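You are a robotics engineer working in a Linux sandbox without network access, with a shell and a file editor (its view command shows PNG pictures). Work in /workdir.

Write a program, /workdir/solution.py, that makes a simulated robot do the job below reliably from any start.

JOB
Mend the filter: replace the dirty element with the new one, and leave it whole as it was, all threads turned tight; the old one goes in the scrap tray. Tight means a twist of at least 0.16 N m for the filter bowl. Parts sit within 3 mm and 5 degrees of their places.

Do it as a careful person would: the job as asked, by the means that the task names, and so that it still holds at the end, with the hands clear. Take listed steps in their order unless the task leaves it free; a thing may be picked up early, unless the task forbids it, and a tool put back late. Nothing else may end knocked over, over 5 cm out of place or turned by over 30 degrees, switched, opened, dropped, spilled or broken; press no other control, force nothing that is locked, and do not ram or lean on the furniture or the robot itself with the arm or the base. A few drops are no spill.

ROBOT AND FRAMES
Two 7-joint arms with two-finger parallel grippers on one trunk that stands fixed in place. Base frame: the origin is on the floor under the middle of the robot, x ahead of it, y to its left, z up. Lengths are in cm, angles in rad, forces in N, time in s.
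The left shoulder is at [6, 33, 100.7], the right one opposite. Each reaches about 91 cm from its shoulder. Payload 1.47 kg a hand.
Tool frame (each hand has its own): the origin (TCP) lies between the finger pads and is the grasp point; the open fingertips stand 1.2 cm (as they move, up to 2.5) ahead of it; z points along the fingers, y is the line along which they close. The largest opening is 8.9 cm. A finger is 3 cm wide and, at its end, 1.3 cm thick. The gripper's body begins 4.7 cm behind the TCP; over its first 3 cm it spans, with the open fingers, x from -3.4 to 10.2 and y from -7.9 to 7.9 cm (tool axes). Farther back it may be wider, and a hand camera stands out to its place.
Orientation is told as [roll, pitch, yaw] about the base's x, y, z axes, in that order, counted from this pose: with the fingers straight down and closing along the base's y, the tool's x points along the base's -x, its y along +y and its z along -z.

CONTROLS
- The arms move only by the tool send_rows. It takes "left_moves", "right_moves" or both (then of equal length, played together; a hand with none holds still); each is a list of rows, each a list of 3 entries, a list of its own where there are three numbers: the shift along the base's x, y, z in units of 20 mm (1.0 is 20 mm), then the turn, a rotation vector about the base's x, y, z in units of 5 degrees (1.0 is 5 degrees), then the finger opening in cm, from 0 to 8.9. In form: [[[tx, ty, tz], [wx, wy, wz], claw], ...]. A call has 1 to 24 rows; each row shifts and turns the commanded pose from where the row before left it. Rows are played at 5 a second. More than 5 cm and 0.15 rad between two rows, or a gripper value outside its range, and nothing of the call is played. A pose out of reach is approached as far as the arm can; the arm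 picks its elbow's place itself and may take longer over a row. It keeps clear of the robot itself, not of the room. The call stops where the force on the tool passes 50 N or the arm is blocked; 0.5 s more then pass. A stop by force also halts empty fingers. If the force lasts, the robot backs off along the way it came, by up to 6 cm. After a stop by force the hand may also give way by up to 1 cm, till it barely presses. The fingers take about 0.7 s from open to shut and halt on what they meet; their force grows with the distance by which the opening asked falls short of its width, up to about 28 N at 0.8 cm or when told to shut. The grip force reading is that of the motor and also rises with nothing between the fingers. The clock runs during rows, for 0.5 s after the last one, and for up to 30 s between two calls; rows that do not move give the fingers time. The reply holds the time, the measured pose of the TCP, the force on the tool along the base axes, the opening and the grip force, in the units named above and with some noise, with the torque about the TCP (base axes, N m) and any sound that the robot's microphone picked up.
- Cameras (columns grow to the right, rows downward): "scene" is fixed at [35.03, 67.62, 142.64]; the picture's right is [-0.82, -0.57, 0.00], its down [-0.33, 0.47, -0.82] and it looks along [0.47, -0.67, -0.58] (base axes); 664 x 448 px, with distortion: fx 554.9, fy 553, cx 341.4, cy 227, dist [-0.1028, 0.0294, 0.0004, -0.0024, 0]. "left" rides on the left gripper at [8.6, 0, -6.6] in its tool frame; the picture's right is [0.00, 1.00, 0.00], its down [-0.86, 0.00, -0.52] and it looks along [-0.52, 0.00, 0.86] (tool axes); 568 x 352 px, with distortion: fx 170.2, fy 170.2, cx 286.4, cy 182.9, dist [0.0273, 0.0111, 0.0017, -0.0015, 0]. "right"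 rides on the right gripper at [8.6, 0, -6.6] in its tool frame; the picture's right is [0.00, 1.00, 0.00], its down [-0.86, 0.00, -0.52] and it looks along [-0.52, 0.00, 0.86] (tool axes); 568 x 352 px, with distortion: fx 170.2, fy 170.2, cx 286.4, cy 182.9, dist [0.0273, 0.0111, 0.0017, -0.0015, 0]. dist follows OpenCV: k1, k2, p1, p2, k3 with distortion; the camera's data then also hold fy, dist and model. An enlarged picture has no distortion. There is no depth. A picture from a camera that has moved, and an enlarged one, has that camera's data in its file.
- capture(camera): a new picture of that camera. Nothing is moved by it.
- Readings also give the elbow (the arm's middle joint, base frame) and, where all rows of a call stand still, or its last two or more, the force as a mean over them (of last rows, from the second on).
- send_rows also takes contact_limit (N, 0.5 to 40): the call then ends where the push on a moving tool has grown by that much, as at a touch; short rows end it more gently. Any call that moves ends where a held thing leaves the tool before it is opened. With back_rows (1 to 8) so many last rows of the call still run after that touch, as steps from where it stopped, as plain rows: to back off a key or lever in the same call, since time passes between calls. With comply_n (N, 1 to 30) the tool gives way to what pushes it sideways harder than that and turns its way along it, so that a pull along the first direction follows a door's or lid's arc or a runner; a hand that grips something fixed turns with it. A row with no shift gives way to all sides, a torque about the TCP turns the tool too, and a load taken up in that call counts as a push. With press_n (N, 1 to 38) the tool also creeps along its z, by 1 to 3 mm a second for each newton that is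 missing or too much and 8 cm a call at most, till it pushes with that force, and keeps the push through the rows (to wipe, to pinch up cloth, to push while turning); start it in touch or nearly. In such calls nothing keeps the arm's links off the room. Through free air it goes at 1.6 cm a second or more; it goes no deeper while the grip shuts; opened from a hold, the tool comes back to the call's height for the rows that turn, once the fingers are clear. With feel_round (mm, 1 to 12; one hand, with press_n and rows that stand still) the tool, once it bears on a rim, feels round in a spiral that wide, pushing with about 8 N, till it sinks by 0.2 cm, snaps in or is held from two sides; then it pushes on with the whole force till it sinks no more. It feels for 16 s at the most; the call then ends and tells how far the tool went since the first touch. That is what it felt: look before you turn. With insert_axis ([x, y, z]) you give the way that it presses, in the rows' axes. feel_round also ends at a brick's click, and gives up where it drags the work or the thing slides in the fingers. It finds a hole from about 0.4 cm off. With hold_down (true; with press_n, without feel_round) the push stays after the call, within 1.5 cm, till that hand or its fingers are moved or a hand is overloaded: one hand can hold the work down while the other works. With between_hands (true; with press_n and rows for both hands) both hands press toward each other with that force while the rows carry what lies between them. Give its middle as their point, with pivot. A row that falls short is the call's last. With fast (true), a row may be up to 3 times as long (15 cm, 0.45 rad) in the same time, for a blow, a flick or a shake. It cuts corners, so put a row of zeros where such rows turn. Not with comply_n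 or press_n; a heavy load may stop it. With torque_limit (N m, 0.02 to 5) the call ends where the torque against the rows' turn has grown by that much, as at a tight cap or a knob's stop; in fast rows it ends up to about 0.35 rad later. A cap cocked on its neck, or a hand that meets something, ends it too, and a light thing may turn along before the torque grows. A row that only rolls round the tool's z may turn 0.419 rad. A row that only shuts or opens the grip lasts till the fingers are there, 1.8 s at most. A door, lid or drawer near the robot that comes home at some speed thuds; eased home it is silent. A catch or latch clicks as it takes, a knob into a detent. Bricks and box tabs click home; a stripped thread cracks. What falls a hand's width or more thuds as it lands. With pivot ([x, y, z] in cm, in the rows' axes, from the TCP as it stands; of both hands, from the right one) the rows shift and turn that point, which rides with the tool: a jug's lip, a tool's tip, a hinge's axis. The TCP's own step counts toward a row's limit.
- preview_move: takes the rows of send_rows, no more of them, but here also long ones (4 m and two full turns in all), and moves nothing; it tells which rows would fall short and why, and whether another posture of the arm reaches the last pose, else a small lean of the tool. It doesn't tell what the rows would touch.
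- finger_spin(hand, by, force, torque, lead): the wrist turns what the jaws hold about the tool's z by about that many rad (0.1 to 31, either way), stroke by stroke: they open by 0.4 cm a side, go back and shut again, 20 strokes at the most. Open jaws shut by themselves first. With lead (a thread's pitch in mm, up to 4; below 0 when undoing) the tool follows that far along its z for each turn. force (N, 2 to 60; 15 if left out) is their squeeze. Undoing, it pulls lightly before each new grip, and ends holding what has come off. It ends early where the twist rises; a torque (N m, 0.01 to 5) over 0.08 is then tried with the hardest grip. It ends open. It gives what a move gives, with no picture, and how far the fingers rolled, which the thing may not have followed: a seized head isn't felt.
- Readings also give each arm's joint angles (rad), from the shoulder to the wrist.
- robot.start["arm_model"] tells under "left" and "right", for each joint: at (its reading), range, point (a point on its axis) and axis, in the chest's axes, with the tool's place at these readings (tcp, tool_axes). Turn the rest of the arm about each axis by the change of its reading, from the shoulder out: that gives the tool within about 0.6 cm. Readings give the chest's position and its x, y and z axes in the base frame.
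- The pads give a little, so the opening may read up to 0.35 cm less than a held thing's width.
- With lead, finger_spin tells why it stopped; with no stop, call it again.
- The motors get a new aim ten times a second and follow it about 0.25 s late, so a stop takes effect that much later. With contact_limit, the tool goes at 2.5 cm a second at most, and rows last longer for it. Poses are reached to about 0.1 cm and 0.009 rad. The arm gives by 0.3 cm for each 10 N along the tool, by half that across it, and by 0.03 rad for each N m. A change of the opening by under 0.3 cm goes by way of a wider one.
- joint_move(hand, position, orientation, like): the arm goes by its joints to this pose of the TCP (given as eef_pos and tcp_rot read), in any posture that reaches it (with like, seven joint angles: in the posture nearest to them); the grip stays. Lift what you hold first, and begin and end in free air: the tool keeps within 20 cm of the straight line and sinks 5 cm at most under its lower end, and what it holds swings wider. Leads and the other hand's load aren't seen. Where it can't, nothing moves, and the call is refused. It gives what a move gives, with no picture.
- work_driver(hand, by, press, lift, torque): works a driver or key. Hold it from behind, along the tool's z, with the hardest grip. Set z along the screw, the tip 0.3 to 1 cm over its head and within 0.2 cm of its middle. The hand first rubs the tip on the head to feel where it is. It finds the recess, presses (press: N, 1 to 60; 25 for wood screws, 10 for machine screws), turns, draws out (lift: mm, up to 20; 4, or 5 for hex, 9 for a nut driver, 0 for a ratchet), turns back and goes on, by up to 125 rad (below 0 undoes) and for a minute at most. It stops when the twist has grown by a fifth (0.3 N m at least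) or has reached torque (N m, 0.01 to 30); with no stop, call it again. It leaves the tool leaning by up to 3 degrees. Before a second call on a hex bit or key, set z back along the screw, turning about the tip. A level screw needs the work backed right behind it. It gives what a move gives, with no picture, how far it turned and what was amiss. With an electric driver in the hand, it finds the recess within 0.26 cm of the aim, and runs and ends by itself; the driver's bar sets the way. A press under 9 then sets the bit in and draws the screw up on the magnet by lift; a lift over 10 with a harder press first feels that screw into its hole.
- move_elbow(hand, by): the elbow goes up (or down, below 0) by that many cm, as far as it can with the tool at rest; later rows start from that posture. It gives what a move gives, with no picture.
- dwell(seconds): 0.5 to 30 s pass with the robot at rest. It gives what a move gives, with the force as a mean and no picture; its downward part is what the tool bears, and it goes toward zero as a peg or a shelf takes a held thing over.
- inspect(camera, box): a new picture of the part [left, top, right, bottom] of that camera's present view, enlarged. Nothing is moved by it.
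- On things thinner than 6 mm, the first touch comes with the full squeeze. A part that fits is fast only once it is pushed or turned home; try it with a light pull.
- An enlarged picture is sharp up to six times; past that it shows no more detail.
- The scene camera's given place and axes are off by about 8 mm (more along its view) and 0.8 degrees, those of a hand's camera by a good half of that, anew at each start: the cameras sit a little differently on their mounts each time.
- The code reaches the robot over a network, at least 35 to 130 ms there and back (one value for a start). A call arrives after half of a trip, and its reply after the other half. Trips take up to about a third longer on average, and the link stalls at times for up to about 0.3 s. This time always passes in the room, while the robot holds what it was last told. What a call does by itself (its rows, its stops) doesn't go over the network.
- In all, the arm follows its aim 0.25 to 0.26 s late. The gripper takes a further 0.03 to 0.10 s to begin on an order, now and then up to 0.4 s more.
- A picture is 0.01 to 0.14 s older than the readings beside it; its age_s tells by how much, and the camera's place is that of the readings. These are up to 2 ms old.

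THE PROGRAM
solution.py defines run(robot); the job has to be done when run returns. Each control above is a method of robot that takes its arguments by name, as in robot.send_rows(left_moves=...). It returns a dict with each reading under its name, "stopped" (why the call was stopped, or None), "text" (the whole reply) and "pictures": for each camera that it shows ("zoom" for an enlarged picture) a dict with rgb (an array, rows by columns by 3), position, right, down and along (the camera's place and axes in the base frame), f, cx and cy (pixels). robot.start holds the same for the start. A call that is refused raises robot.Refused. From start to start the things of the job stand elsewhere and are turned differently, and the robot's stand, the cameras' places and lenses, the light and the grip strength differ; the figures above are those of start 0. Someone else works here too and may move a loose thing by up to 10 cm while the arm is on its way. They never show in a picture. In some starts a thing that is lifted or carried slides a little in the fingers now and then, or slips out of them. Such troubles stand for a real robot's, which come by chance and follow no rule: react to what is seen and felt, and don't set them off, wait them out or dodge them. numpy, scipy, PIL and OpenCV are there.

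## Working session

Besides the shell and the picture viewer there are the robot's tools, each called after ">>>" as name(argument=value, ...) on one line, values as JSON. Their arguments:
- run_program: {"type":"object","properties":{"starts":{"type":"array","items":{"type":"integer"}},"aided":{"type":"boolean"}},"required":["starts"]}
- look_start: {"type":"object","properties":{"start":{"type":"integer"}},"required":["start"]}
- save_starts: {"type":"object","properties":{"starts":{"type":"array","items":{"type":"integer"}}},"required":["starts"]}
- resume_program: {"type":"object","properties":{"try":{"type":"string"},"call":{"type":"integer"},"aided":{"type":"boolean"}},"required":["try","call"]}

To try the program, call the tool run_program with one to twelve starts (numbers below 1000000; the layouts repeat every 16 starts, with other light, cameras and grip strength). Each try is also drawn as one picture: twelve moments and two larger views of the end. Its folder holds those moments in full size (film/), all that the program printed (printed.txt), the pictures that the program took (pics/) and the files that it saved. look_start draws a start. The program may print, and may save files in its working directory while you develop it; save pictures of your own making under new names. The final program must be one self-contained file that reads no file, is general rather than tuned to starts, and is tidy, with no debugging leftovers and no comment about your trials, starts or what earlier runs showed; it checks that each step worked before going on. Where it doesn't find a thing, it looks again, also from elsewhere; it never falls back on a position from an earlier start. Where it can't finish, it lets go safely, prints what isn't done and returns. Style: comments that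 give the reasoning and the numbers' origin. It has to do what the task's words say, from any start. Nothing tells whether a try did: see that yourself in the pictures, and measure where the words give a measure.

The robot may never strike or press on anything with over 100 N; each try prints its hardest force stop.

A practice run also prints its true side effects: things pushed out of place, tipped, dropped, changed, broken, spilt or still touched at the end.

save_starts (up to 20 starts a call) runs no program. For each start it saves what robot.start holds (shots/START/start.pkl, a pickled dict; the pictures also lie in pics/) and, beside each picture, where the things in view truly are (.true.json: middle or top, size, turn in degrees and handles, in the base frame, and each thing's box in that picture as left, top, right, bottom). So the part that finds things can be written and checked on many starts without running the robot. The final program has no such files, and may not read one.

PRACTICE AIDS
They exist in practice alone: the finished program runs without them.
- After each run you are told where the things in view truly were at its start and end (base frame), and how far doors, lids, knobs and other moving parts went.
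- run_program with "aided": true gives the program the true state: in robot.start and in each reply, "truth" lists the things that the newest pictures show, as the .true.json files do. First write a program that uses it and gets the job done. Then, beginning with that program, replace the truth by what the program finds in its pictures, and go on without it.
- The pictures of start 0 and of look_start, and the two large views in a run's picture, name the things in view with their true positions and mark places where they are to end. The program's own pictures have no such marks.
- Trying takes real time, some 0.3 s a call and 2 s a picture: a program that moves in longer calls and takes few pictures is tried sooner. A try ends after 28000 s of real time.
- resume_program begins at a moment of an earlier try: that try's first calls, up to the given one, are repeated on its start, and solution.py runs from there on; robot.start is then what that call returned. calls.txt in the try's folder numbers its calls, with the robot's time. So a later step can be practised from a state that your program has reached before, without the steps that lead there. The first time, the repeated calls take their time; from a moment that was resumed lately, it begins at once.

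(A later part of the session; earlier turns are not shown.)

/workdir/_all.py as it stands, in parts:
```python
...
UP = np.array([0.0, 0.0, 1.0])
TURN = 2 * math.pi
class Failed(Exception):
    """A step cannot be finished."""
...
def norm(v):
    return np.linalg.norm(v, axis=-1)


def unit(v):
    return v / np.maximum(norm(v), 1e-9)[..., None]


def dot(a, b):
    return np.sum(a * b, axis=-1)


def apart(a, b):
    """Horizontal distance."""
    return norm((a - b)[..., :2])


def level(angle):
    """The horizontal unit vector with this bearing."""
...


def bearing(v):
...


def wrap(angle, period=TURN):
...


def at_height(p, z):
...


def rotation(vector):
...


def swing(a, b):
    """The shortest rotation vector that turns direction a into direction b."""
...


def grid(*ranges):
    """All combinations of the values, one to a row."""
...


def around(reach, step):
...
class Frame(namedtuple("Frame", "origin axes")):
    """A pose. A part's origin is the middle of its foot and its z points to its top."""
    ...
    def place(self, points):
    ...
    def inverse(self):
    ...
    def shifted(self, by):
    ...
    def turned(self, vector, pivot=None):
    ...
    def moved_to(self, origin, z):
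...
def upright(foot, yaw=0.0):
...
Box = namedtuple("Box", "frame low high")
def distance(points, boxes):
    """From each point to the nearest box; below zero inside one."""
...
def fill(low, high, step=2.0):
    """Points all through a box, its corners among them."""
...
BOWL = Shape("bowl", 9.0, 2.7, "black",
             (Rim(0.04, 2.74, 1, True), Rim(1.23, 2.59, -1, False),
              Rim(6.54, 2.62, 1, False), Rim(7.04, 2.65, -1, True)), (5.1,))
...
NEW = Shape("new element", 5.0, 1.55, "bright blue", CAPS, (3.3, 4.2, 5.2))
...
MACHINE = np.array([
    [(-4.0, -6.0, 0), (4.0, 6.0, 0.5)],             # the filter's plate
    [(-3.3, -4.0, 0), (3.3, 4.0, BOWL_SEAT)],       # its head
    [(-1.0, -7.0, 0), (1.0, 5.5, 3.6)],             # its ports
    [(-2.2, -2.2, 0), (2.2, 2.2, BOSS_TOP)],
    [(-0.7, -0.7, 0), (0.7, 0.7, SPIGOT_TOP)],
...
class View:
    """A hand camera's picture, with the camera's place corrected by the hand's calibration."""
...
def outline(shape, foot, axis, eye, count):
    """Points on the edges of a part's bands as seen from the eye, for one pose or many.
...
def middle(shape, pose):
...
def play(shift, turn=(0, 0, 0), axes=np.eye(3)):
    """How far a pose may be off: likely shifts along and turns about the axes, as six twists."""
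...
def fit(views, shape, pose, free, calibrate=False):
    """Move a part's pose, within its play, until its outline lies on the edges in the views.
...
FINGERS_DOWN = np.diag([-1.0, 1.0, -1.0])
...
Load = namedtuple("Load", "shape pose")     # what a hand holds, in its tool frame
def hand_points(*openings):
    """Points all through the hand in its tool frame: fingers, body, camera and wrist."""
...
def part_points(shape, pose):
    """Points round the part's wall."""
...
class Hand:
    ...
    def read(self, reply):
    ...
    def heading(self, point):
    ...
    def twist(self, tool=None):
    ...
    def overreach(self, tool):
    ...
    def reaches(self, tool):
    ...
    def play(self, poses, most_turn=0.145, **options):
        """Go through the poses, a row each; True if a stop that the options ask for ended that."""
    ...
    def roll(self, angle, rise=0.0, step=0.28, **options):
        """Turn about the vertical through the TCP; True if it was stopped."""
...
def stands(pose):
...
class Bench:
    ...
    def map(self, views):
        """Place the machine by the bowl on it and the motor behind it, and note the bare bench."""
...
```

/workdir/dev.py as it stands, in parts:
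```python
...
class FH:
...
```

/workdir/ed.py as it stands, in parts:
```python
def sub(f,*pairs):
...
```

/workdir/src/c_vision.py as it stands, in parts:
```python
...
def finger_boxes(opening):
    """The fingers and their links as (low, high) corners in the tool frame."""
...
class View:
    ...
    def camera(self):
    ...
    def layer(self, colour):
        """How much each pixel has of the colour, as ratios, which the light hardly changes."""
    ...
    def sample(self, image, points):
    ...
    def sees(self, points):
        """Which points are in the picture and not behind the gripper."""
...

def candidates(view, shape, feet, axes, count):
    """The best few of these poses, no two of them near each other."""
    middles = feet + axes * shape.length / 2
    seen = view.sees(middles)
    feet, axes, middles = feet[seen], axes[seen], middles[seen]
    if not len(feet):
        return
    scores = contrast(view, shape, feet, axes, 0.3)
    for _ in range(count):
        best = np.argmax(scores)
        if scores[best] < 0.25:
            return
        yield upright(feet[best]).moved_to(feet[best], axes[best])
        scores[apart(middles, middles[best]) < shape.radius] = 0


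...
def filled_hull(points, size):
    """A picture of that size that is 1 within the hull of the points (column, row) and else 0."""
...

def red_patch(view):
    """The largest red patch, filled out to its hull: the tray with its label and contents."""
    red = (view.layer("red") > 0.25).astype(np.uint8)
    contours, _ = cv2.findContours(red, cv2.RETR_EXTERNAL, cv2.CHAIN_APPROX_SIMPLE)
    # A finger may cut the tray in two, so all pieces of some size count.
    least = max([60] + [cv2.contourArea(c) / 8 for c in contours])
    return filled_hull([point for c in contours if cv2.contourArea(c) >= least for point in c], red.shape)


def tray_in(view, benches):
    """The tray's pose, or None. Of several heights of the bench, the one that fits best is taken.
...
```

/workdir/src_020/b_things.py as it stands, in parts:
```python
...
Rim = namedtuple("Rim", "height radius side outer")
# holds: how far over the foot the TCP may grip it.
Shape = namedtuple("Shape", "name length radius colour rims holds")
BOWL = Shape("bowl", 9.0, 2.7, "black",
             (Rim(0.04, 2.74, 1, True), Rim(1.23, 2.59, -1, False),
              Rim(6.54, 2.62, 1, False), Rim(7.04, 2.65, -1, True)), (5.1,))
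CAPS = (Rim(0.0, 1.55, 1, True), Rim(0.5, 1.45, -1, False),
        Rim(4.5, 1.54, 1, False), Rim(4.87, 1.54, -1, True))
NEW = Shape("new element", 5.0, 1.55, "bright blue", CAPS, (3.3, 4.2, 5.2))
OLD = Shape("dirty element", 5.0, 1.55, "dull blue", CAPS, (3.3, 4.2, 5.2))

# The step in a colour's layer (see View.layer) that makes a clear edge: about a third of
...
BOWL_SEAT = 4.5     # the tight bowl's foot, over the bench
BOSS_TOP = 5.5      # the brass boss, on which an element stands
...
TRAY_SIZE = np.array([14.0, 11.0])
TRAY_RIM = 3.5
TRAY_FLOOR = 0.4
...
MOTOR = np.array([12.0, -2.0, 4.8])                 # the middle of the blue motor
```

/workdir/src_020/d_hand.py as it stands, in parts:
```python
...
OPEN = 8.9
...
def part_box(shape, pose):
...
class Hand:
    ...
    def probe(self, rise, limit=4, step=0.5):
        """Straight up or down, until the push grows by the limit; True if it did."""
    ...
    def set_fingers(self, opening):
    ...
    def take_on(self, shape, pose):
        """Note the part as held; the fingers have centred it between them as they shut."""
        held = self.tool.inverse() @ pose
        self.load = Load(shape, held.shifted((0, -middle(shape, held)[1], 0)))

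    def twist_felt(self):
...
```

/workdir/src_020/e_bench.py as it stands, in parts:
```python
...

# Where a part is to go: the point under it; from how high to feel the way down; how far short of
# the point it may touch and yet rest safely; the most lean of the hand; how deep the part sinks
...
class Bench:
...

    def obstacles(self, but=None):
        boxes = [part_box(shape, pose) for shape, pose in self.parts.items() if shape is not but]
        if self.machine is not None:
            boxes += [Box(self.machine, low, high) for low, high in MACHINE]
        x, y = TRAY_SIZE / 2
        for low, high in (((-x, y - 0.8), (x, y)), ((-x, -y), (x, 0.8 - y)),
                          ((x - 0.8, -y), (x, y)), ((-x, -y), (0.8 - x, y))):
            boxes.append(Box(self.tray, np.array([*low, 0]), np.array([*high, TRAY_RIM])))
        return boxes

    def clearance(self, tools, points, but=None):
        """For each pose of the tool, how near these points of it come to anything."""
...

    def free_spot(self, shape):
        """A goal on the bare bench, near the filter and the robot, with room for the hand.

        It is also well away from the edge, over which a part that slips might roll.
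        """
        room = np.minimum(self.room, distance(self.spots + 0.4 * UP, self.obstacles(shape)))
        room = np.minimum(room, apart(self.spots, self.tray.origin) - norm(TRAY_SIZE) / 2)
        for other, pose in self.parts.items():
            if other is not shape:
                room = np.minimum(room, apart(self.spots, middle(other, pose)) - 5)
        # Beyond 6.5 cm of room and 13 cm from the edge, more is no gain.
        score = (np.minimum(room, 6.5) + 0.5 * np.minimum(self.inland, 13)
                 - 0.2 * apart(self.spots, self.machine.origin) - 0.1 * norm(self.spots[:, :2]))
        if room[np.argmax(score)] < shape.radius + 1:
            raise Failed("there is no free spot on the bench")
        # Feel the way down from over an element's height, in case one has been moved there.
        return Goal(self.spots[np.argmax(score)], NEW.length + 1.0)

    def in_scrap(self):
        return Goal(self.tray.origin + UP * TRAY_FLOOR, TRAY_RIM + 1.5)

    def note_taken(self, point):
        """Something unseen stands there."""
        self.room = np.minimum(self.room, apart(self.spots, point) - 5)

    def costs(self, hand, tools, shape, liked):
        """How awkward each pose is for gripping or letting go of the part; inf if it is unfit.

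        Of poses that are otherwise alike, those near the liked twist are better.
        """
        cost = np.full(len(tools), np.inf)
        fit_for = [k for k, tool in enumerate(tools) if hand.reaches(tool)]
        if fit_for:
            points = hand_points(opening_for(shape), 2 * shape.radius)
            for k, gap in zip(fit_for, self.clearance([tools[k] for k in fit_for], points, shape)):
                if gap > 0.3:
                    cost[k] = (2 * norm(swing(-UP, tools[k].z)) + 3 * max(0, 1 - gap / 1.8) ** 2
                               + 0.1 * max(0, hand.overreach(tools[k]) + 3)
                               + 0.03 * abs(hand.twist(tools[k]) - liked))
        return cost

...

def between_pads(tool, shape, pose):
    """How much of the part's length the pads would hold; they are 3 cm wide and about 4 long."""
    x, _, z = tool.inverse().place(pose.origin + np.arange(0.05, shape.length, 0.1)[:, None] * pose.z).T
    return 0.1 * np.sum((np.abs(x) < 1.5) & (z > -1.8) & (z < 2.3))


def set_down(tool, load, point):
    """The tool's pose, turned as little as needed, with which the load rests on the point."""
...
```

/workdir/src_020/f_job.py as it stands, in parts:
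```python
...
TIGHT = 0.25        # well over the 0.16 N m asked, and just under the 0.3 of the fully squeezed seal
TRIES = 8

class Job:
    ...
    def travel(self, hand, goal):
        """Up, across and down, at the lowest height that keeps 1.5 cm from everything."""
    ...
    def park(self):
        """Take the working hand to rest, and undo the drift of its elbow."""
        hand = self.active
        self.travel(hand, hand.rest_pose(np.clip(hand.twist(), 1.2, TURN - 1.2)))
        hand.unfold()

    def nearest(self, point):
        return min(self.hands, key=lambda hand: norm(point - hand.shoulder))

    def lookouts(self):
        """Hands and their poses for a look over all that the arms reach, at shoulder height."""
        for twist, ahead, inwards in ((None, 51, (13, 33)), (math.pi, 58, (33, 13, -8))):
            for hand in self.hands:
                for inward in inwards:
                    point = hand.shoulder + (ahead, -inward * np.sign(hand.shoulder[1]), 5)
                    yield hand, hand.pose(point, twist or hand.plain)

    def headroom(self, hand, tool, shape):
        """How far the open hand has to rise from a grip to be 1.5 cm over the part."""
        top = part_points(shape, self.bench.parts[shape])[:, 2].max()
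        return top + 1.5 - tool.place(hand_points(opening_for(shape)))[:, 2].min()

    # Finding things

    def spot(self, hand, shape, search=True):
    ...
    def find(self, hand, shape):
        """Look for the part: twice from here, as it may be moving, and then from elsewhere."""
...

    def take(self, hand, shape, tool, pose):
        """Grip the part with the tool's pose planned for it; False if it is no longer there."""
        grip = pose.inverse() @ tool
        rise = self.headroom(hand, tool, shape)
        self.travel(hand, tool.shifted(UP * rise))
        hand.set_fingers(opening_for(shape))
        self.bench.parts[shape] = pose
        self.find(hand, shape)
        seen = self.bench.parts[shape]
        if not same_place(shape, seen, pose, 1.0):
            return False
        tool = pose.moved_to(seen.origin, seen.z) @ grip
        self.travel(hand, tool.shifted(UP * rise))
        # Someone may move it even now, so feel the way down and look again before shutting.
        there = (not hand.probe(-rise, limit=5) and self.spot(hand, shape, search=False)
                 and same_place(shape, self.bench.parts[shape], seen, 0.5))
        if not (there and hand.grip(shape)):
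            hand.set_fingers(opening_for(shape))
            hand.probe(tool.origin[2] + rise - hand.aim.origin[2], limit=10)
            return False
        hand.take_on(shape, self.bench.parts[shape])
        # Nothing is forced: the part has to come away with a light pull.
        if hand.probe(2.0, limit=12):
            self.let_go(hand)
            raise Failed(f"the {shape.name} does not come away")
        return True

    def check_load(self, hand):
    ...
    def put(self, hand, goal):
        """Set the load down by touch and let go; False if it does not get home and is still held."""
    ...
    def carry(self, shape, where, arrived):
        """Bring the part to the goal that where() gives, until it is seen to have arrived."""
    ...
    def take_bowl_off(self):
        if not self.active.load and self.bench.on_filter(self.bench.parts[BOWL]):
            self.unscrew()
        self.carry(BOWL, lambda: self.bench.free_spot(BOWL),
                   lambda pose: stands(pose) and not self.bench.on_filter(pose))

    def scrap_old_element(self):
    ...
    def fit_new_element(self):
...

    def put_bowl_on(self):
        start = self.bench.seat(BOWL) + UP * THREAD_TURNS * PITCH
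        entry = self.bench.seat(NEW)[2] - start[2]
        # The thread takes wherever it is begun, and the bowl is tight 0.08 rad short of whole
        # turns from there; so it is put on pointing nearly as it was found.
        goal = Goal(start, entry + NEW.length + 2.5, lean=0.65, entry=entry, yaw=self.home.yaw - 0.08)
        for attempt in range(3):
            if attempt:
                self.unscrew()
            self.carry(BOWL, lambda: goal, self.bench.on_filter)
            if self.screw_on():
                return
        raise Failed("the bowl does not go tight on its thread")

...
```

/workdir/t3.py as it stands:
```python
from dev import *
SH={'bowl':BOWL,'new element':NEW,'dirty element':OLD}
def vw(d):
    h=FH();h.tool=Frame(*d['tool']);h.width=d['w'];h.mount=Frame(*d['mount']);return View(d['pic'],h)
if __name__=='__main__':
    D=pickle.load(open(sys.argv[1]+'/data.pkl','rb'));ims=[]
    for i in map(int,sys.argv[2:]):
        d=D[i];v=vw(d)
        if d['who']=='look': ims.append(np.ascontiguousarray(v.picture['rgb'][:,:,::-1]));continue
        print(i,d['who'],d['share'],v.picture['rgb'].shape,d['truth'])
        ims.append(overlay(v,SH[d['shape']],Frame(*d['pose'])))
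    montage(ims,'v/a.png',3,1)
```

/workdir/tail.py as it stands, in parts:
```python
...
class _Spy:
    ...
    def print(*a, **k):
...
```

View /workdir/v/a.png

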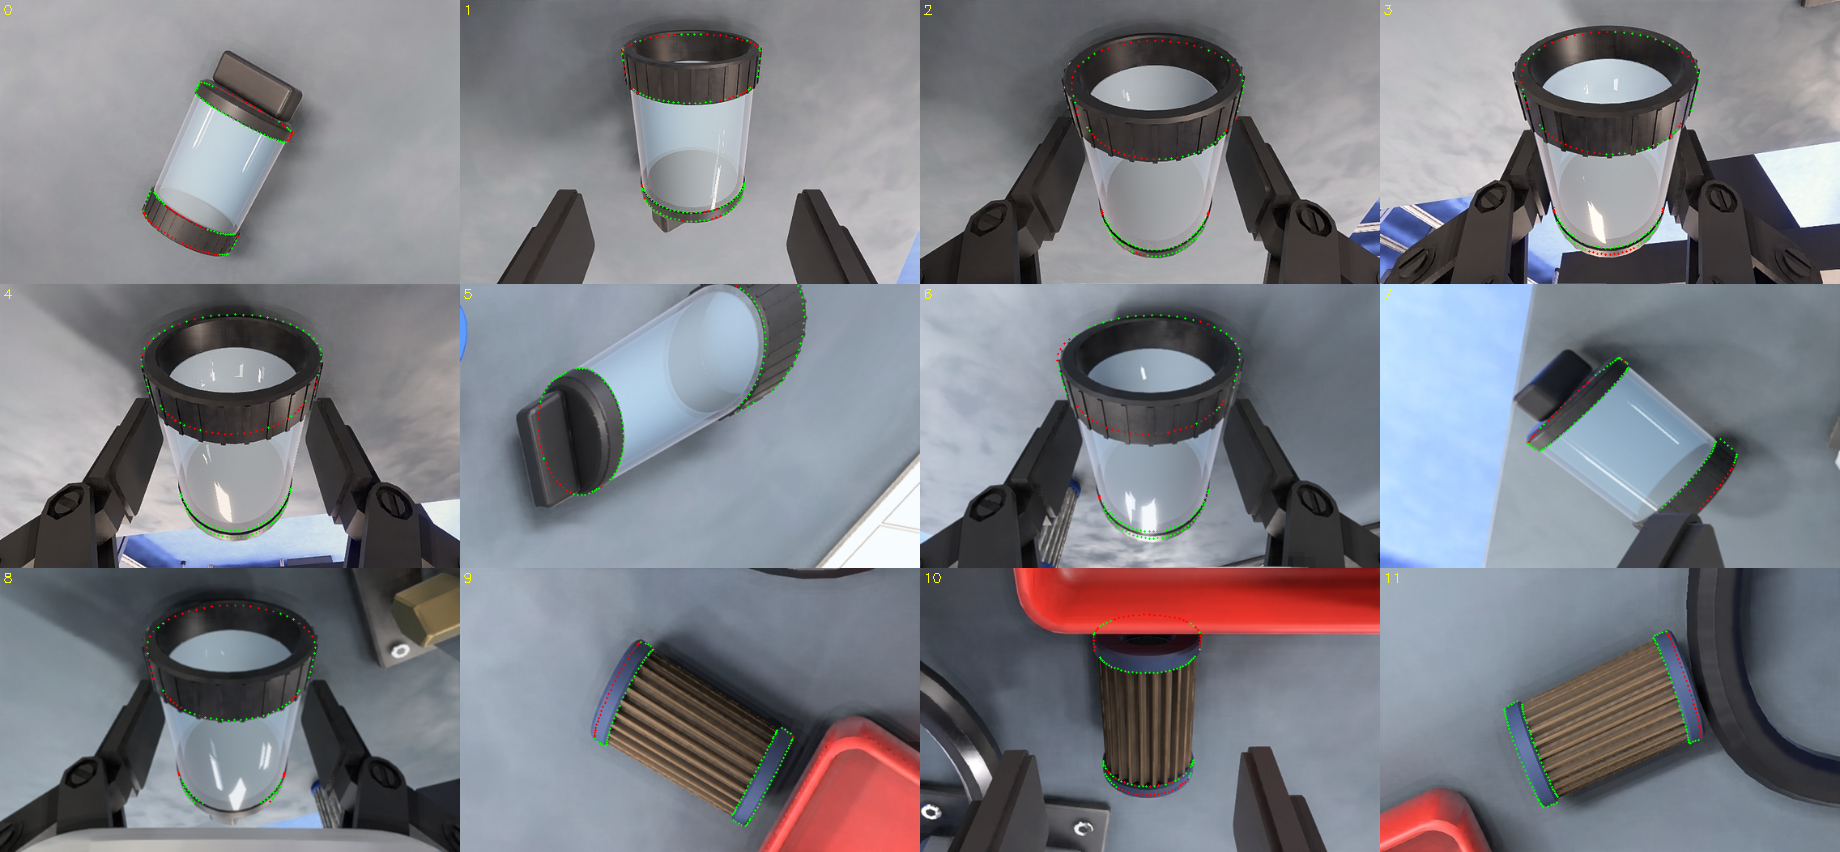

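```bash
cd /workdir && nproc && cat > t10.py <<'E'
from t3 import *
from multiprocessing import Pool
name=sys.argv[1];S={}
for f in sorted(glob.glob('runs/018_*/data.pkl')+glob.glob('runs/019_*/data.pkl')+glob.glob('runs/020_*/data.pkl')):
    for d in pickle.load(open(f,'rb')):
        if d['who'] not in('spot','check_load') or not d['truth'] or d['clock']<85 or not d['shape'].endswith(name): continue
        sh=SH[d['shape']];p=Frame(*d['pose'])
        if norm(middle(sh,p)-d['truth']['centre'])>1 or d['share']<.45: continue
        S.setdefault((d['who'] if stands(p) else 'lying',d['shape'] if stands(p) else ''),[]).append(d)
rng=np.random.default_rng(0)
S={k:[(d,vw(d)) for d in rng.choice(v,min(len(v),30),replace=False)] for k,v in S.items()}
print({k:len(v) for k,v in S.items()})
def ev(x,verbose=False):
    out=[]
    for k,L in S.items():
        r=[]
        for d,v in L:
            sh=SH[d['shape']];sh=sh._replace(rims=tuple(m._replace(height=h,radius=q) for m,(h,q) in zip(sh.rims,x.reshape(4,2))))
            p,s=fit([v],sh,Frame(*d['pose']),d['free']);e=middle(sh,p)-d['truth']['centre'];r.append([s,e[2],e@p.z,norm(e[:2])])
        r=np.array(r);out.append(r[:,0].mean()-.3*abs(r[:,1].mean()))
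        if verbose: print(k,'share %.2f min %.2f dz %.2f+-%.2f along %.2f xy %.2f'%(r[:,0].mean(),r[:,0].min(),r[:,1].mean(),r[:,1].std(),r[:,2].mean(),r[:,3].mean()))
    return np.mean(out)
x=np.array([(m.height,m.radius) for m in (BOWL if name=='bowl' else NEW).rims]).ravel();b=ev(x,True)
with Pool(4) as P:
    for step in(.12,.08,.08,.04):
        for i in range(8):
            c=[x+np.eye(8)[i]*s*step for s in(-2,-1,1,2)];v=P.map(ev,c)
            if max(v)>b+.002: b=max(v);x=c[np.argmax(v)]
        print(x,b,flush=True)
ev(x,True)
E
export OMP_NUM_THREADS=1 OPENBLAS_NUM_THREADS=1; timeout 560 python3 t10.py bowl
```

```text
2
{('spot', 'bowl'): 30, ('check_load', 'bowl'): 30, ('lying', ''): 30}
('spot', 'bowl') share 0.87 min 0.78 dz 0.11+-0.07 along 0.11 xy 0.11
('check_load', 'bowl') share 0.75 min 0.50 dz 0.21+-0.10 along 0.21 xy 0.15
('lying', '') share 0.80 min 0.58 dz -0.10+-0.05 along 0.21 xy 0.24
[0.04 2.74 1.35 2.59 6.54 2.62 7.16 2.65] 0.7820175704586235
[0.04 2.74 1.51 2.59 6.54 2.62 7.24 2.65] 0.8024293919094232
[0.04 2.74 1.51 2.59 6.54 2.62 7.24 2.65] 0.8024293919094232
[0.04 2.74 1.55 2.59 6.54 2.62 7.24 2.69] 0.8128119227790148
('spot', 'bowl') share 0.88 min 0.81 dz -0.01+-0.12 along -0.01 xy 0.11
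('check_load', 'bowl') share 0.79 min 0.54 dz 0.16+-0.10 along 0.16 xy 0.16
('lying', '') share 0.82 min 0.59 dz -0.03+-0.06 along 0.02 xy 0.12
```

```bash
cd /workdir && export OMP_NUM_THREADS=1 OPENBLAS_NUM_THREADS=1; timeout 560 python3 t10.py element
```

```text
{('spot', 'new element'): 30, ('spot', 'dirty element'): 30, ('check_load', 'dirty element'): 28, ('check_load', 'new element'): 30, ('lying', ''): 13}
('spot', 'new element') share 0.97 min 0.88 dz 0.11+-0.08 along 0.11 xy 0.11
('spot', 'dirty element') share 0.94 min 0.72 dz 0.03+-0.09 along 0.03 xy 0.10
('check_load', 'dirty element') share 0.88 min 0.72 dz 0.00+-0.21 along 0.00 xy 0.15
('check_load', 'new element') share 0.93 min 0.83 dz 0.15+-0.06 along 0.15 xy 0.15
('lying', '') share 0.86 min 0.69 dz -0.07+-0.14 along 0.16 xy 0.20
[0.   1.55 0.38 1.45 4.5  1.54 4.87 1.54] 0.898173505826847
[0.   1.55 0.38 1.45 4.5  1.54 4.87 1.54] 0.898173505826847
[0.   1.55 0.38 1.45 4.5  1.54 4.87 1.54] 0.898173505826847
[0.   1.55 0.42 1.45 4.5  1.54 4.87 1.54] 0.9029011423326588
('spot', 'new element') share 0.95 min 0.87 dz 0.10+-0.08 along 0.10 xy 0.11
('spot', 'dirty element') share 0.94 min 0.71 dz 0.02+-0.09 along 0.02 xy 0.10
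('check_load', 'dirty element') share 0.92 min 0.76 dz 0.01+-0.21 along 0.01 xy 0.15
('check_load', 'new element') share 0.91 min 0.79 dz 0.15+-0.06 along 0.15 xy 0.15
('lying', '') share 0.93 min 0.69 dz -0.11+-0.12 along 0.20 xy 0.21
```

```bash
cd /workdir && cat > t11.py <<'E'
from t3 import *
RS={'old':BOWL.rims,'new':tuple(m._replace(height=h,radius=q) for m,(h,q) in zip(BOWL.rims,[(0.04,2.74),(1.5,2.59),(6.54,2.62),(7.24,2.69)])),
'mid':tuple(m._replace(height=h,radius=q) for m,(h,q) in zip(BOWL.rims,[(0.04,2.74),(1.45,2.62),(6.54,2.62),(7.15,2.68)]))}
R={k:{} for k in RS}
for f in sorted(glob.glob('runs/019_*/data.pkl')+glob.glob('runs/018_*/data.pkl'))[::2]:
    D=[d for d in pickle.load(open(f,'rb')) if d['who']!='look']
    for name,rims in RS.items():
        B=BOWL._replace(rims=rims);M={}
        for i,d in enumerate(D):
            if d['who']=='calibrate':
                h=FH();V=[];feet=[]
                for e in D[i-4:i]:
                    h.tool=Frame(*e['tool']);h.width=e['w'];v=View(e['pic'],h);p,s=fit([v],B,Frame(*e['pose']),e['free']);V.append(v);feet.append(p.origin);R[name].setdefault('view',[]).append([s,0,0,0])
                sl=np.concatenate([np.hstack([np.eye(3),-v.told.axes]) for v in V]);foot,shift=np.linalg.lstsq(sl,np.concatenate(feet),rcond=None)[0].reshape(2,3)
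                h.mount=upright(shift);p,s=fit(V,B,upright(foot),play((1,1,1)),True);M[d['side']]=h.mount
                R[name].setdefault('cal',[]).append([s,*(middle(B,p)-d['truth']['centre'])])
            elif d['side'] in M and d['clock']>85 and d['truth'] and d['share']>.5 and stands(Frame(*d['pose'])):
                sh=B if d['shape']=='bowl' else SH[d['shape']];v=vw(d);v.hand.mount=M[d['side']];p,s=fit([v],sh,Frame(*d['pose']),d['free'])
                R[name].setdefault((d['who'],d['shape']),[]).append([s,*(middle(sh,p)-d['truth']['centre'])])
for k in R['old']:
    print(k)
    for n in RS: r=np.array(R[n][k]);print('   ',n,len(r),r.mean(0),r.std(0),'min share %.2f'%r[:,0].min())
E
python3 t11.py
```

```text
view
    old 96 [0.81 0.   0.   0.  ] [0.1 0.  0.  0. ] min share 0.60
    new 96 [0.82 0.   0.   0.  ] [0.1 0.  0.  0. ] min share 0.60
    mid 96 [0.81 0.   0.   0.  ] [0.1 0.  0.  0. ] min share 0.60
cal
    old 24 [ 0.85 -0.01 -0.01  0.09] [0.02 0.07 0.08 0.07] min share 0.82
    new 24 [ 0.86 -0.02 -0.02  0.05] [0.02 0.08 0.09 0.09] min share 0.81
    mid 24 [ 0.86 -0.02 -0.02  0.07] [0.02 0.07 0.09 0.09] min share 0.82
('spot', 'new element')
    old 51 [0.96 0.02 0.05 0.09] [0.03 0.09 0.07 0.08] min share 0.85
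    new 51 [0.96 0.04 0.04 0.11] [0.03 0.1  0.07 0.08] min share 0.83
    mid 51 [0.96 0.03 0.04 0.12] [0.03 0.1  0.07 0.08] min share 0.83
('spot', 'bowl')
    old 60 [0.86 0.01 0.02 0.12] [0.05 0.09 0.07 0.05] min share 0.69
    new 60 [0.87 0.02 0.02 0.01] [0.05 0.09 0.08 0.09] min share 0.69
    mid 60 [0.87 0.02 0.02 0.05] [0.05 0.09 0.08 0.07] min share 0.69
('spot', 'dirty element')
    old 39 [0.91 0.02 0.01 0.03] [0.11 0.09 0.07 0.1 ] min share 0.66
    new 39 [0.91 0.01 0.   0.09] [0.11 0.09 0.07 0.1 ] min share 0.66
    mid 39 [0.91 0.02 0.01 0.08] [0.11 0.09 0.07 0.1 ] min share 0.66
('check_load', 'dirty element')
    old 15 [0.9  0.01 0.01 0.02] [0.09 0.13 0.1  0.25] min share 0.75
    new 15 [0.88 0.01 0.01 0.1 ] [0.08 0.13 0.1  0.26] min share 0.74
    mid 15 [0.88 0.01 0.01 0.08] [0.08 0.13 0.1  0.26] min share 0.74
('check_load', 'new element')
    old 16 [ 0.93 -0.04  0.04  0.14] [0.05 0.12 0.09 0.05] min share 0.85
    new 16 [ 0.93 -0.04  0.04  0.17] [0.05 0.13 0.09 0.05] min share 0.81
    mid 16 [ 0.92 -0.04  0.04  0.17] [0.06 0.13 0.09 0.05] min share 0.79
('check_load', 'bowl')
    old 23 [0.76 0.03 0.04 0.22] [0.07 0.11 0.11 0.15] min share 0.54
    new 23 [0.79 0.04 0.05 0.16] [0.08 0.11 0.12 0.1 ] min share 0.55
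    mid 23 [0.78 0.04 0.05 0.18] [0.08 0.11 0.12 0.1 ] min share 0.53
```

```bash
cd /workdir && python3 - <<'E'
from ed import sub
sub('src/b_things.py',('Rim(1.23, 2.59','Rim(1.5, 2.6'),('Rim(7.04, 2.65, -1, True)), (5.1,))','Rim(7.2, 2.69, -1, True)), (5.1, 3.7, 2.2, 0.8))'),('Rim(0.5, 1.45','Rim(0.42, 1.45'),
('# holds: how far over the foot the TCP may grip it.','# holds: how far over the foot the TCP may grip it, the usual place first.'),
('CAPS, (3.3, 4.2, 5.2))\nOLD','CAPS, (3.3, 4.2, 5.2, 5.9))\nOLD'),('CAPS, (3.3, 4.2, 5.2))\n\n','CAPS, NEW.holds)\n\n'))
sub('src/c_vision.py',
('''def candidates(view, shape, feet, axes, count):
    """The best few of these poses, no two of them near each other."""
    middles = feet + axes * shape.length / 2
    seen = view.sees(middles)
    feet, axes, middles = feet[seen], axes[seen], middles[seen]
    if not len(feet):
        return
''','''def candidates(view, shape, middles, axes, count):
    """The best few poses with one of these middles and one of these axes, no two near each other."""
    middles = middles[view.sees(middles)]
    if not len(middles):
        return
    middles, axes = np.repeat(middles, len(axes), 0), np.tile(axes, (len(middles), 1))
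    feet = middles - axes * shape.length / 2
'''),
('''def red_patch(view):''','''def largest_piece(mask):
    labels, _ = ndimage.label(mask)
    return mask & (labels == np.argmax(np.bincount(labels[mask], minlength=1)))


def red_patch(view):'''))
s=open('src/e_bench.py').read()
a=s.index('# Where a part is to go');b=s.index('    def obstacles(')
s=s[:a]+'''# Where a part is to go: the point under it; from how high to feel the way down; what it costs to
# lay the part down there, not stand it up; how far short of the point it may touch and yet rest
# safely; the most lean of the hand; how deep the part sinks into its seat, if that is one; and
# its yaw, if that matters. A part that seems up to 2.5 cm short has slid in the fingers, as
# anything that could lie under it is over 3 cm high.
Goal = namedtuple("Goal", "point hover lying slack lean entry yaw", defaults=(np.inf, 2.5, 1.15, 0.0, None))

# Leans of the hand: none for a plain grip from above, small ones to gain reach, and large ones to
# stand a lying part up.
LEANS = (0.0, 0.15, -0.15, 0.3, -0.3, 0.45, -0.45, 0.6, -0.6, 0.8, -0.8, 1.05, -1.05)
DRAG = 4.8      # a part that rolls under the fingertips goes half as far, and stays under their 3 cm


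def stands(pose):
    return pose.z[2] > 0.9


def same_place(shape, a, b, within):
    return apart(middle(shape, a), middle(shape, b)) < within and dot(a.z, b.z) > 0.97


def directions(shape, slants):
    """Axes for the part at these angles over the level, 15 degrees from one to the next."""
    # An element is the same from both ends.
    bearings = level(np.arange(0, TURN if shape is BOWL else math.pi, TURN / 24))
    return np.concatenate([math.cos(slant) * bearings + math.sin(slant) * UP for slant in slants])


class Bench:
    """What has been seen of the bench and the things on it."""

    def __init__(self, tray):
        self.tray = tray
        self.height = tray.origin[2]
        self.machine = None     # its frame, once the filter and the motor are found
        self.spots = None       # a square of points round the filter, 1 cm apart, ...
        self.room = None        # ... how far each is from anything that is not bare bench ...
        self.inside = None      # ... and how far within the bench's edge
        self.parts = {}         # the last known pose of each part

    def map(self, views):
        """Place the machine by the bowl on it and the motor behind it, and note the bare bench."""
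        foot = self.parts[BOWL].origin - BOWL_SEAT * UP
        self.height = foot[2]
        self.tray = tray_in(views[-1], [self.height]) or self.tray
        side = around(45, 1.0)
        self.spots = foot + grid(side, side, [0]).reshape(len(side), -1, 3)
        near = apart(self.spots, foot) < 17.5
        bare, blue = np.zeros((2, *near.shape), bool)
        for view in views:
            seen = view.sees(self.spots)
            colours = np.stack([view.sample(view.layer(c), self.spots) for c in ("bright blue", "red", "black")], -1)
            # Most of what is seen near the filter is bench; shadows may halve its brightness.
            bare |= seen & np.all(np.abs(colours - np.median(colours[seen & near], 0)) < (0.1, 0.1, 0.7), -1)
            blue |= view.sample(view.layer("bright blue"), self.spots + MOTOR[2] * UP) > 0.35
        self.room = ndimage.distance_transform_edt(bare)
        top = ndimage.binary_dilation(largest_piece(self.room > 2), iterations=2)
        self.inside = ndimage.distance_transform_edt(filled_hull(np.argwhere(top.T), top.shape))
        # The floor is blue too, but lies farther from the filter than the motor.
        motor = self.spots[largest_piece(blue & near)]
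        if not len(motor):
            raise Failed("the pump was not found")
        self.machine = upright(foot, bearing(motor.mean(0) - foot) - bearing(MOTOR))

    def inland(self, points):
        """How far within the bench's edge the points are."""
        x, y, _ = np.moveaxis(points - self.spots[0, 0], -1, 0)
        return ndimage.map_coordinates(self.inside, [x, y], order=0)

    def seat(self, shape):
        """Where the part's foot is when it is home on the filter."""
        return self.machine.origin + UP * (BOWL_SEAT if shape is BOWL else BOSS_TOP)

    def on_filter(self, pose):
        return self.machine is not None and stands(pose) and apart(pose.origin, self.machine.origin) < 1.0

    def in_tray(self, point):
        return np.all(np.abs(self.tray.inverse().place(point)[:2]) < TRAY_SIZE / 2 - 1.0)

    def floor(self, point):
        return self.height + TRAY_FLOOR * self.in_tray(point)

    def gap_round(self, shape, pose):
        """How far a part in this pose is from everything else."""
        return distance(part_points(shape, pose), self.obstacles(shape)).min()

    def resting(self, shape, pose):
        """How a part would rest that is about in this pose, and the play that this leaves."""
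        if self.on_filter(pose):
            return pose.moved_to(self.seat(shape), UP), play((0.1, 0.1, 0.6), (0.02, 0.02, 0))
        if self.machine is None:
            # Only the bowl is sought so early, and the heights are still rough.
            return pose, play((1, 1, 1.5))
        below = at_height(middle(shape, pose), self.floor(middle(shape, pose)))
        if stands(pose):
            flat, free = pose.moved_to(below, UP), play((1, 1, 0.15))
        else:
            axis = unit(pose.z * (1, 1, 0))
            flat = pose.moved_to(below + shape.radius * UP - axis * shape.length / 2, axis)
            free = play((0.7, 0.7, 0.25), (0, 0, 0.2))
        if self.gap_round(shape, flat) < -0.2:
            # There is no room for it on the bench, so it is propped up on something.
            return pose, play((0.9, 0.9, 0.9), (0.2, 0.2, 0.2))
        return flat, free

    def guesses(self, view, shape):
        """Where the part may be in the picture, the likeliest places first."""
        def points(reach, step, heights):
            below = at_height(view.camera.origin, self.height)
            return below + grid(around(reach, step), around(reach, step), heights)

        if shape in self.parts:
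            yield self.parts[shape]
        if self.machine is None:
            yield from candidates(view, shape, points(40, 0.5, [BOWL_SEAT + shape.length / 2]), [UP], 4)
            return
        yield from candidates(view, shape, self.vacant(shape, points(32, 0.4, [shape.length / 2])), [UP], 3)
        if not any(self.on_filter(pose) for other, pose in self.parts.items()
                   if other is not shape and shape is not BOWL):
            yield upright(self.seat(shape))
        lying = self.vacant(shape, points(26, 0.6, [shape.radius]))
        yield from candidates(view, shape, lying, directions(shape, [0]), 4)
        propped = points(15, 0.6, shape.radius + np.array([1.2, 3.9]))
        propped = propped[np.abs(distance(propped, self.obstacles(shape)) - 1) < shape.radius]
        yield from candidates(view, shape, propped, directions(shape, around(1.2, 0.3)), 6)

    def vacant(self, shape, points):
        """Those of the points that are over the bench and within nothing else."""
        return points[(self.inland(points) > 0) & (distance(points, self.obstacles(shape)) > 0.3)]

'''+s[b:]
a=s.index('    def free_spot(')
s=s[:a]+'''    def free_spot(self, shape):
        """A goal on the bare bench, near the filter and the robot, with room for the hand.

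        It is also well away from the edge, over which a part that slips might roll.
        """
        room = np.minimum(self.room, distance(self.spots + 0.4 * UP, self.obstacles(shape)))
        room = np.minimum(room, apart(self.spots, self.tray.origin) - norm(TRAY_SIZE) / 2)
        for other, pose in self.parts.items():
            if other is not shape:
                room = np.minimum(room, apart(self.spots, middle(other, pose)) - 5)
        # Beyond 6.5 cm of room and 13 cm from the edge, more is no gain.
        score = (np.minimum(room, 6.5) + 0.5 * np.minimum(self.inside, 13)
                 - 0.2 * apart(self.spots, self.machine.origin) - 0.1 * norm(self.spots[..., :2]))
        score[room < shape.radius + 2.5] = -np.inf
        if score.max() == -np.inf:
            raise Failed("there is no free spot on the bench")
        # Feel the way down from over an element's height, in case one has been moved there.
        # Laying the part down costs more than any way of standing it up.
        return Goal(self.spots.reshape(-1, 3)[np.argmax(score)], NEW.length + 1.0, lying=8.0)

    def in_scrap(self):
        return Goal(self.tray.origin + UP * TRAY_FLOOR, TRAY_RIM + 1.5, lying=1.0)

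    def note_taken(self, point):
        """Something unseen stands there."""
        self.room = np.minimum(self.room, apart(self.spots, point) - 5)

    def costs(self, hand, tools, shape, liked, openings=None):
        """How awkward each pose is for gripping or letting go of the part; inf if it is unfit.

        Of poses that are otherwise alike, those near the liked twist are better.
        """
        cost = np.full(len(tools), np.inf)
        fit_for = [k for k, tool in enumerate(tools) if hand.reaches(tool)]
        if fit_for:
            points = hand_points(*openings or (opening_for(shape), 2 * shape.radius))
            for k, gap in zip(fit_for, self.clearance([tools[k] for k in fit_for], points, shape)):
                if gap > 0.2:
                    cost[k] = (2 * norm(swing(-UP, tools[k].z)) + 3 * max(0, 1 - gap / 1.8) ** 2
                               + 0.1 * max(0, hand.overreach(tools[k]) + 3)
                               + 0.03 * abs(hand.twist(tools[k]) - liked))
        return cost

    def best_put(self, hand, load, goal):
        """The cost and the tool's pose of the best way to set the load down at the goal."""
        tool = set_down(Frame(goal.point, FINGERS_DOWN), load, goal.point)
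        pose = tool @ load.pose
        if norm(swing(-UP, tool.z)) > goal.lean:
            return np.inf, None
        yaws = wrap(np.arange(24) * TURN / 24)
        tools = [tool.turned(UP * ((goal.yaw or 0) + yaw - pose.yaw), goal.point) for yaw in yaws]
        cost = self.costs(hand, tools, load.shape, hand.twist())
        if goal.yaw is not None:
            # Half a turn round, the bowl's fin lies just the same.
            cost += 3 * np.abs(wrap(yaws, math.pi)) + 0.3 * np.abs(yaws)
        if not stands(pose):
            # A lying part is best stood up from the robot's side, so its top should point there.
            cost += [goal.lying + dot((tool @ load.pose).z, level(hand.heading(goal.point))) for tool in tools]
        return cost.min(), tools[np.argmin(cost)] if cost.min() < np.inf else None

    def best_grasp(self, hand, shape, goal):
        """The cost and the tool's pose of the best grip with which the hand can reach the goal.

        Also gives the part's pose, in which either end of an element may count as its foot.
        """
        pose = self.parts[shape]
        poses = [pose]
        if not stands(pose) and shape is not BOWL:
            poses.append(pose.moved_to(pose.origin + shape.length * pose.z, -pose.z))
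        # The bowl has to be turned to its yaw, so leave the wrist travel both ways.
        liked = math.pi if shape is BOWL else hand.twist()
        best = np.inf, None, None
        for pose, lean, hold in itertools.product(poses, LEANS, shape.holds):
            tools = self.grasps(shape, pose, lean, hold)
            if not tools:
                continue
            # A deep hold leaves the part room to slide.
            cost = self.costs(hand, tools, shape, liked) + 0.6 * max(0, 4 - between_pads(tools[0], shape, pose))
            if cost.min() < best[0]:
                tool = tools[np.argmin(cost)]
                total = cost.min() + self.best_put(hand, Load(shape, tool.inverse() @ pose), goal)[0]
                if total < best[0]:
                    best = total, tool, pose
        return best

    def grasps(self, shape, pose, lean, hold):
        """Grips across the part's wall, with the fingers closing level and the hand at that lean."""
        if pose.z[2] > 0.995:
            closing = level(np.arange(24) * TURN / 24)
        else:
            closing = np.outer([1, -1], unit(np.cross(UP, pose.z)))
        tips = fill(*finger_boxes(2 * shape.radius)[0])
        tools = []
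        for y in closing:
            z = rotation((y if len(closing) > 2 else closing[0]) * lean) @ -UP
            tool = Frame(pose.origin + hold * pose.z, np.column_stack([np.cross(y, z), y, z]))
            # Rise until the shut fingertips would pass over one of the machine's plates.
            short = self.floor(tool.origin) + 0.8 - tool.place(tips)[:, 2].min()
            tool = tool.shifted(UP * max(short, 0))
            # The gripper's body begins 4.7 cm behind the TCP.
            rear = tool.inverse().place(part_points(shape, pose))[:, 2].min()
            if rear > -4.6 and between_pads(tool, shape, pose) > 1.2:
                tools.append(tool)
        return tools

    def best_drag(self, hand, shape):
        """The cost, the tool's pose and the shift with which shut fingertips best drag the part free."""
        pose = self.parts[shape]
        centre, points = middle(shape, pose), part_points(shape, pose)
        ways = level(np.arange(12) * TURN / 12)
        gaps = distance(points + ways[:, None] * DRAG / 2, self.obstacles(shape))
        # Toward the most room, but not toward the bench's edge.
        way = ways[np.argmax(np.minimum(gaps, 4).mean(1) + 0.2 * np.minimum(self.inland(centre + DRAG * ways), 8))]
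        over = min(shape.radius / (norm(pose.z[:2]) + 1e-3), shape.length / 2 / (abs(pose.z[2]) + 1e-3))
        tip = centre + over * UP - way * DRAG / 4
        tools = [hand.pose(tip, twist, lean) for twist in np.arange(24) * TURN / 24 for lean in (0, 0.3, 0.6)]
        tools = [tool.shifted(-2.5 * tool.z) for tool in tools]
        cost = sum(self.costs(hand, [tool.shifted(way * by) for tool in tools], shape, hand.twist(), [0])
                   for by in (0, DRAG))
        return cost.min(), tools[np.argmin(cost)], way * DRAG


def opening_for(shape):
    return 2 * shape.radius + 1.8


'''+s[s.index('def between_pads'):]
open('src/e_bench.py','w').write(s)
E
sed -n '/def plan/,/def is_low/p' src/f_job.py
```

```text
    def plan(self, shape, goal):
        """The hand and grip to use: one that serves for the goal, or else for a spot on the way."""
        for goal in (goal, self.bench.free_spot(shape)):
            options = [(*self.bench.best_grasp(hand, shape, goal), hand) for hand in self.hands]
            cost, tool, pose, hand = min(options, key=lambda option: option[0] + 0.3 * (option[3] is not self.active))
            if cost < np.inf:
                return hand, tool, pose
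        raise Failed(f"the {shape.name} lies where the fingers cannot get at it")

    def recover(self):
        """After an upset, rise clear, straighten the arm out, and look for a part that was lost."""
        hand, lost = self.active, None
        if hand.load and not hand.holds():
            lost = hand.load.shape
            self.bench.parts[lost], hand.load = hand.tool @ hand.load.pose, None
        elif hand.load and self.bench.on_filter(hand.tool @ hand.load.pose) and self.is_low(hand):
            self.let_go(hand)
        if not hand.load:
            hand.set_fingers(max(hand.opening, hand.width + 1))
        hand.probe(8.0, limit=12, step=1.0)
        if lost:
            hand.set_fingers(OPEN)
            self.find(hand, lost)
        else:
            self.park()

    def is_low(self, hand):
```

```bash
cd /workdir && python3 - <<'E'
from ed import sub
sub('src/e_bench.py',
('''        if self.gap_round(shape, flat) < -0.2:
            # There is no room for it on the bench, so it is propped up on something.
''','''        raised = norm(pose.origin - flat.origin) > 0.7
        if self.gap_round(shape, flat) < (1.5 if raised else -0.2):
            # It has no room on the bench, or is off it next to something: it is propped up on that.
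'''),
('''            tools = self.grasps(shape, pose, lean, hold)
            if not tools:
                continue
            # A deep hold leaves the part room to slide.
            cost = self.costs(hand, tools, shape, liked) + 0.6 * max(0, 4 - between_pads(tools[0], shape, pose))
            if cost.min() < best[0]:
                tool = tools[np.argmin(cost)]
                total = cost.min() + self.best_put(hand, Load(shape, tool.inverse() @ pose), goal)[0]
                if total < best[0]:
                    best = total, tool, pose
        return best
''','''            tools = self.grasps(shape, pose, lean, hold)
            cost = self.costs(hand, tools, shape, liked)
            # A deep hold leaves the part room to slide.
            cost += [0.6 * max(0, 4 - between_pads(tool, shape, pose)) for tool in tools]
            for k in np.argsort(cost)[:2]:
                if cost[k] < best[0]:
                    total = cost[k] + self.best_put(hand, Load(shape, tools[k].inverse() @ pose), goal)[0]
                    if total < best[0]:
                        best = total, tools[k], pose
        return best
'''),
('''        if pose.z[2] > 0.995:
''','''        if stands(pose):
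'''),
('''rotation((y if len(closing) > 2 else closing[0]) * lean)''','''rotation(y * lean)'''),
('''        """Those of the points that are over the bench and within nothing else."""
        return points[(self.inland(points) > 0) & (distance(points, self.obstacles(shape)) > 0.3)]

    def obstacles(self, but=None):
        boxes = [part_box(shape, pose) for shape, pose in self.parts.items() if shape is not but]
        if self.machine is not None:
            boxes += [Box(self.machine, low, high) for low, high in MACHINE]
''','''        """Those of the points that are over the bench and not within the machine or the tray's wall."""
        return points[(self.inland(points) > 0) & (distance(points, self.fixtures()) > 0.3)]

    def obstacles(self, but=None):
        return self.fixtures() + [part_box(shape, pose) for shape, pose in self.parts.items() if shape is not but]

    def fixtures(self):
        boxes = [Box(self.machine, low, high) for low, high in MACHINE if self.machine is not None]
'''),
('def vacant(self, shape, points)','def vacant(self, points)'),('self.vacant(shape, points(32','self.vacant(points(32'),('self.vacant(shape, points(26','self.vacant(points(26'),
)
sub('src/d_hand.py',
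('''        """Note the part as held; the fingers have centred it between them as they shut."""
        held = self.tool.inverse() @ pose
        self.load = Load(shape, held.shifted((0, -middle(shape, held)[1], 0)))
''','''        """Note the part as held; the fingers have centred and squared it between them as they shut."""
        held = self.tool.inverse() @ pose
        self.load = Load(shape, held.moved_to(held.origin * (1, 0, 1), unit(held.z * (1, 0, 1))))
'''))
sub('src/f_job.py',
('TRIES = 8','TRIES = 12'),
('''    def take(self, hand, shape, tool, pose):
''','''    def pick_up(self, shape, goal):
        """Grip the part in a way that serves for the goal, or else for a spot on the way there.

        Where there is none, drag it toward the open. True if it is held.
        """
        for goal in (goal, self.bench.free_spot(shape)):
            if plan := self.cheapest(self.bench.best_grasp, shape, goal):
                return self.take(shape, *plan)
        plan = self.cheapest(self.bench.best_drag, shape)
        if not plan or self.bench.on_filter(self.bench.parts[shape]):
            raise Failed(f"the {shape.name} is where the fingers cannot get at it")
        self.drag(shape, *plan)
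        return False

    def cheapest(self, planner, *arguments):
        """The hand for which the planner finds the better way, and that way; None if neither has one."""
        options = [(hand, *planner(hand, *arguments)) for hand in self.hands]
        hand, cost, *way = min(options, key=lambda option: option[1] + 0.3 * (option[0] is not self.active))
        return (hand, *way) if cost < np.inf else None

    def drag(self, shape, hand, tool, shift):
        """Press lightly on the part with the shut fingertips, and draw it along."""
        hand.set_fingers(0.0)
        self.travel(hand, tool.shifted(UP * 2.5))
        if hand.probe(-4.0, limit=3):
            hand.play(hand.way(hand.aim, hand.aim.shifted(shift), 0.4), press_n=4, insert_axis=[0, 0, -1])
        hand.probe(10.0, limit=12, step=1.0)
        hand.set_fingers(opening_for(shape))
        self.find(hand, shape)

    def take(self, shape, hand, tool, pose):
'''),
('''        self.travel(hand, tool.shifted(UP * rise))
        hand.set_fingers(opening_for(shape))
        self.bench.parts[shape] = pose
''','''        hand.set_fingers(opening_for(shape))
        self.travel(hand, tool.shifted(UP * rise))
        self.bench.parts[shape] = pose
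'''),
('''            hand = self.active
            if not hand.load:
                if arrived(self.bench.parts[shape]):
                    return
                hand, tool, pose = self.plan(shape, where())
                if not self.take(hand, shape, tool, pose):
                    continue
            # Where this grip does not serve, set the part on the bench and take a fresh one.
            if not self.put(hand, where()):
                self.put(hand, self.bench.free_spot(shape))
        if self.active.load or not arrived(self.bench.parts[shape]):
            raise Failed(f"the {shape.name} could not be put in its place")

    def plan(self, shape, goal):
        """The hand and grip to use: one that serves for the goal, or else for a spot on the way."""
        for goal in (goal, self.bench.free_spot(shape)):
            options = [(*self.bench.best_grasp(hand, shape, goal), hand) for hand in self.hands]
            cost, tool, pose, hand = min(options, key=lambda option: option[0] + 0.3 * (option[3] is not self.active))
            if cost < np.inf:
                return hand, tool, pose
        raise Failed(f"the {shape.name} lies where the fingers cannot get at it")
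''','''            if self.active.load:
                # Where this grip does not serve, set the part on the bench and take a fresh one.
                if not self.put(self.active, where()):
                    self.put(self.active, self.bench.free_spot(shape))
            elif arrived(self.bench.parts[shape]):
                return
            else:
                self.pick_up(shape, where())
        raise Failed(f"the {shape.name} could not be put in its place")
'''),
('TRIES = 12','TRIES = 16'),
('''        Where there is none, drag it toward the open. True if it is held.
''','''        Where there is none, drag it toward the open.
'''),
('''                return self.take(shape, *plan)
''','''                self.take(shape, *plan)
                return
'''),
('''        self.drag(shape, *plan)
        return False
''','''        self.drag(shape, *plan)
'''),
('''planned for it; False if it is no longer there."""''','''planned for it, unless it is no longer there."""'''),
('''        if not same_place(shape, seen, pose, 1.0):
            return False
''','''        if not same_place(shape, seen, pose, 1.0):
            return
'''),
('''limit=10)
            return False
''','''limit=10)
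            return
'''),
('''does not come away")
        return True
''','''does not come away")
'''),
('''        if lost:
            hand.set_fingers(OPEN)
            self.find(hand, lost)
        else:
            self.park()
''','''        if not lost:
            self.park()
            return
        hand.set_fingers(OPEN)
        self.find(hand, lost)
        # It may have struck the other parts, except one that is in the tray or under the bowl.
        covered = self.bench.on_filter(self.bench.parts[BOWL])
        for shape, pose in list(self.bench.parts.items()):
            if not (shape is lost or self.bench.in_tray(pose.origin) or covered and self.bench.on_filter(pose)):
                self.find(self.active, shape)
'''),
('''        self.carry(BOWL, lambda: self.bench.free_spot(BOWL),
                   lambda pose: stands(pose) and not self.bench.on_filter(pose))
''','''        self.carry(BOWL, lambda: self.bench.free_spot(BOWL),
                   lambda pose: stands(pose) and self.bench.gap_round(BOWL, pose) > 2.0)
'''),
('''    def put_bowl_on(self):
''','''    def put_bowl_on(self):
        if not self.active.load:
            # A bowl that slipped may have knocked the element off.
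            self.fit_new_element()
'''))
E
cat > t12.py <<'E'
from t3 import *
R={}
for f in sorted(glob.glob('runs/01[789]_*/data.pkl')+glob.glob('runs/020_*/data.pkl')):
    for d in pickle.load(open(f,'rb')):
        if d['who'] not in('spot',) or not d['truth'] or d['share']<.5: continue
        sh=SH[d['shape']];p=Frame(*d['pose'])
        if norm(middle(sh,p)-d['truth']['centre'])>1: continue
        v=vw(d);P,N,s=outline(sh,p.origin,p.z,v.camera.origin,32);s=s&v.sees(P)
        R.setdefault((d['shape'],bool(stands(p))),[]).append(np.nanmedian(v.sample(v.layer(sh.colour),(P+.15*N)[s])))
for k,r in R.items(): print(k,len(r),np.percentile(r,[0,5,50,95,100]))
E
python3 t12.py
```

```text
('bowl', True) 491 [-4.71 -4.61 -4.41 -4.08 -3.92]
('new element', True) 147 [0.39 0.44 0.5  0.54 0.55]
('dirty element', True) 109 [0.06 0.12 0.19 0.23 0.26]
('new element', False) 7 [0.43 0.44 0.47 0.5  0.51]
('bowl', False) 73 [-4.87 -4.81 -4.68 -4.37 -4.32]
('dirty element', False) 5 [0.13 0.13 0.17 0.23 0.23]
```

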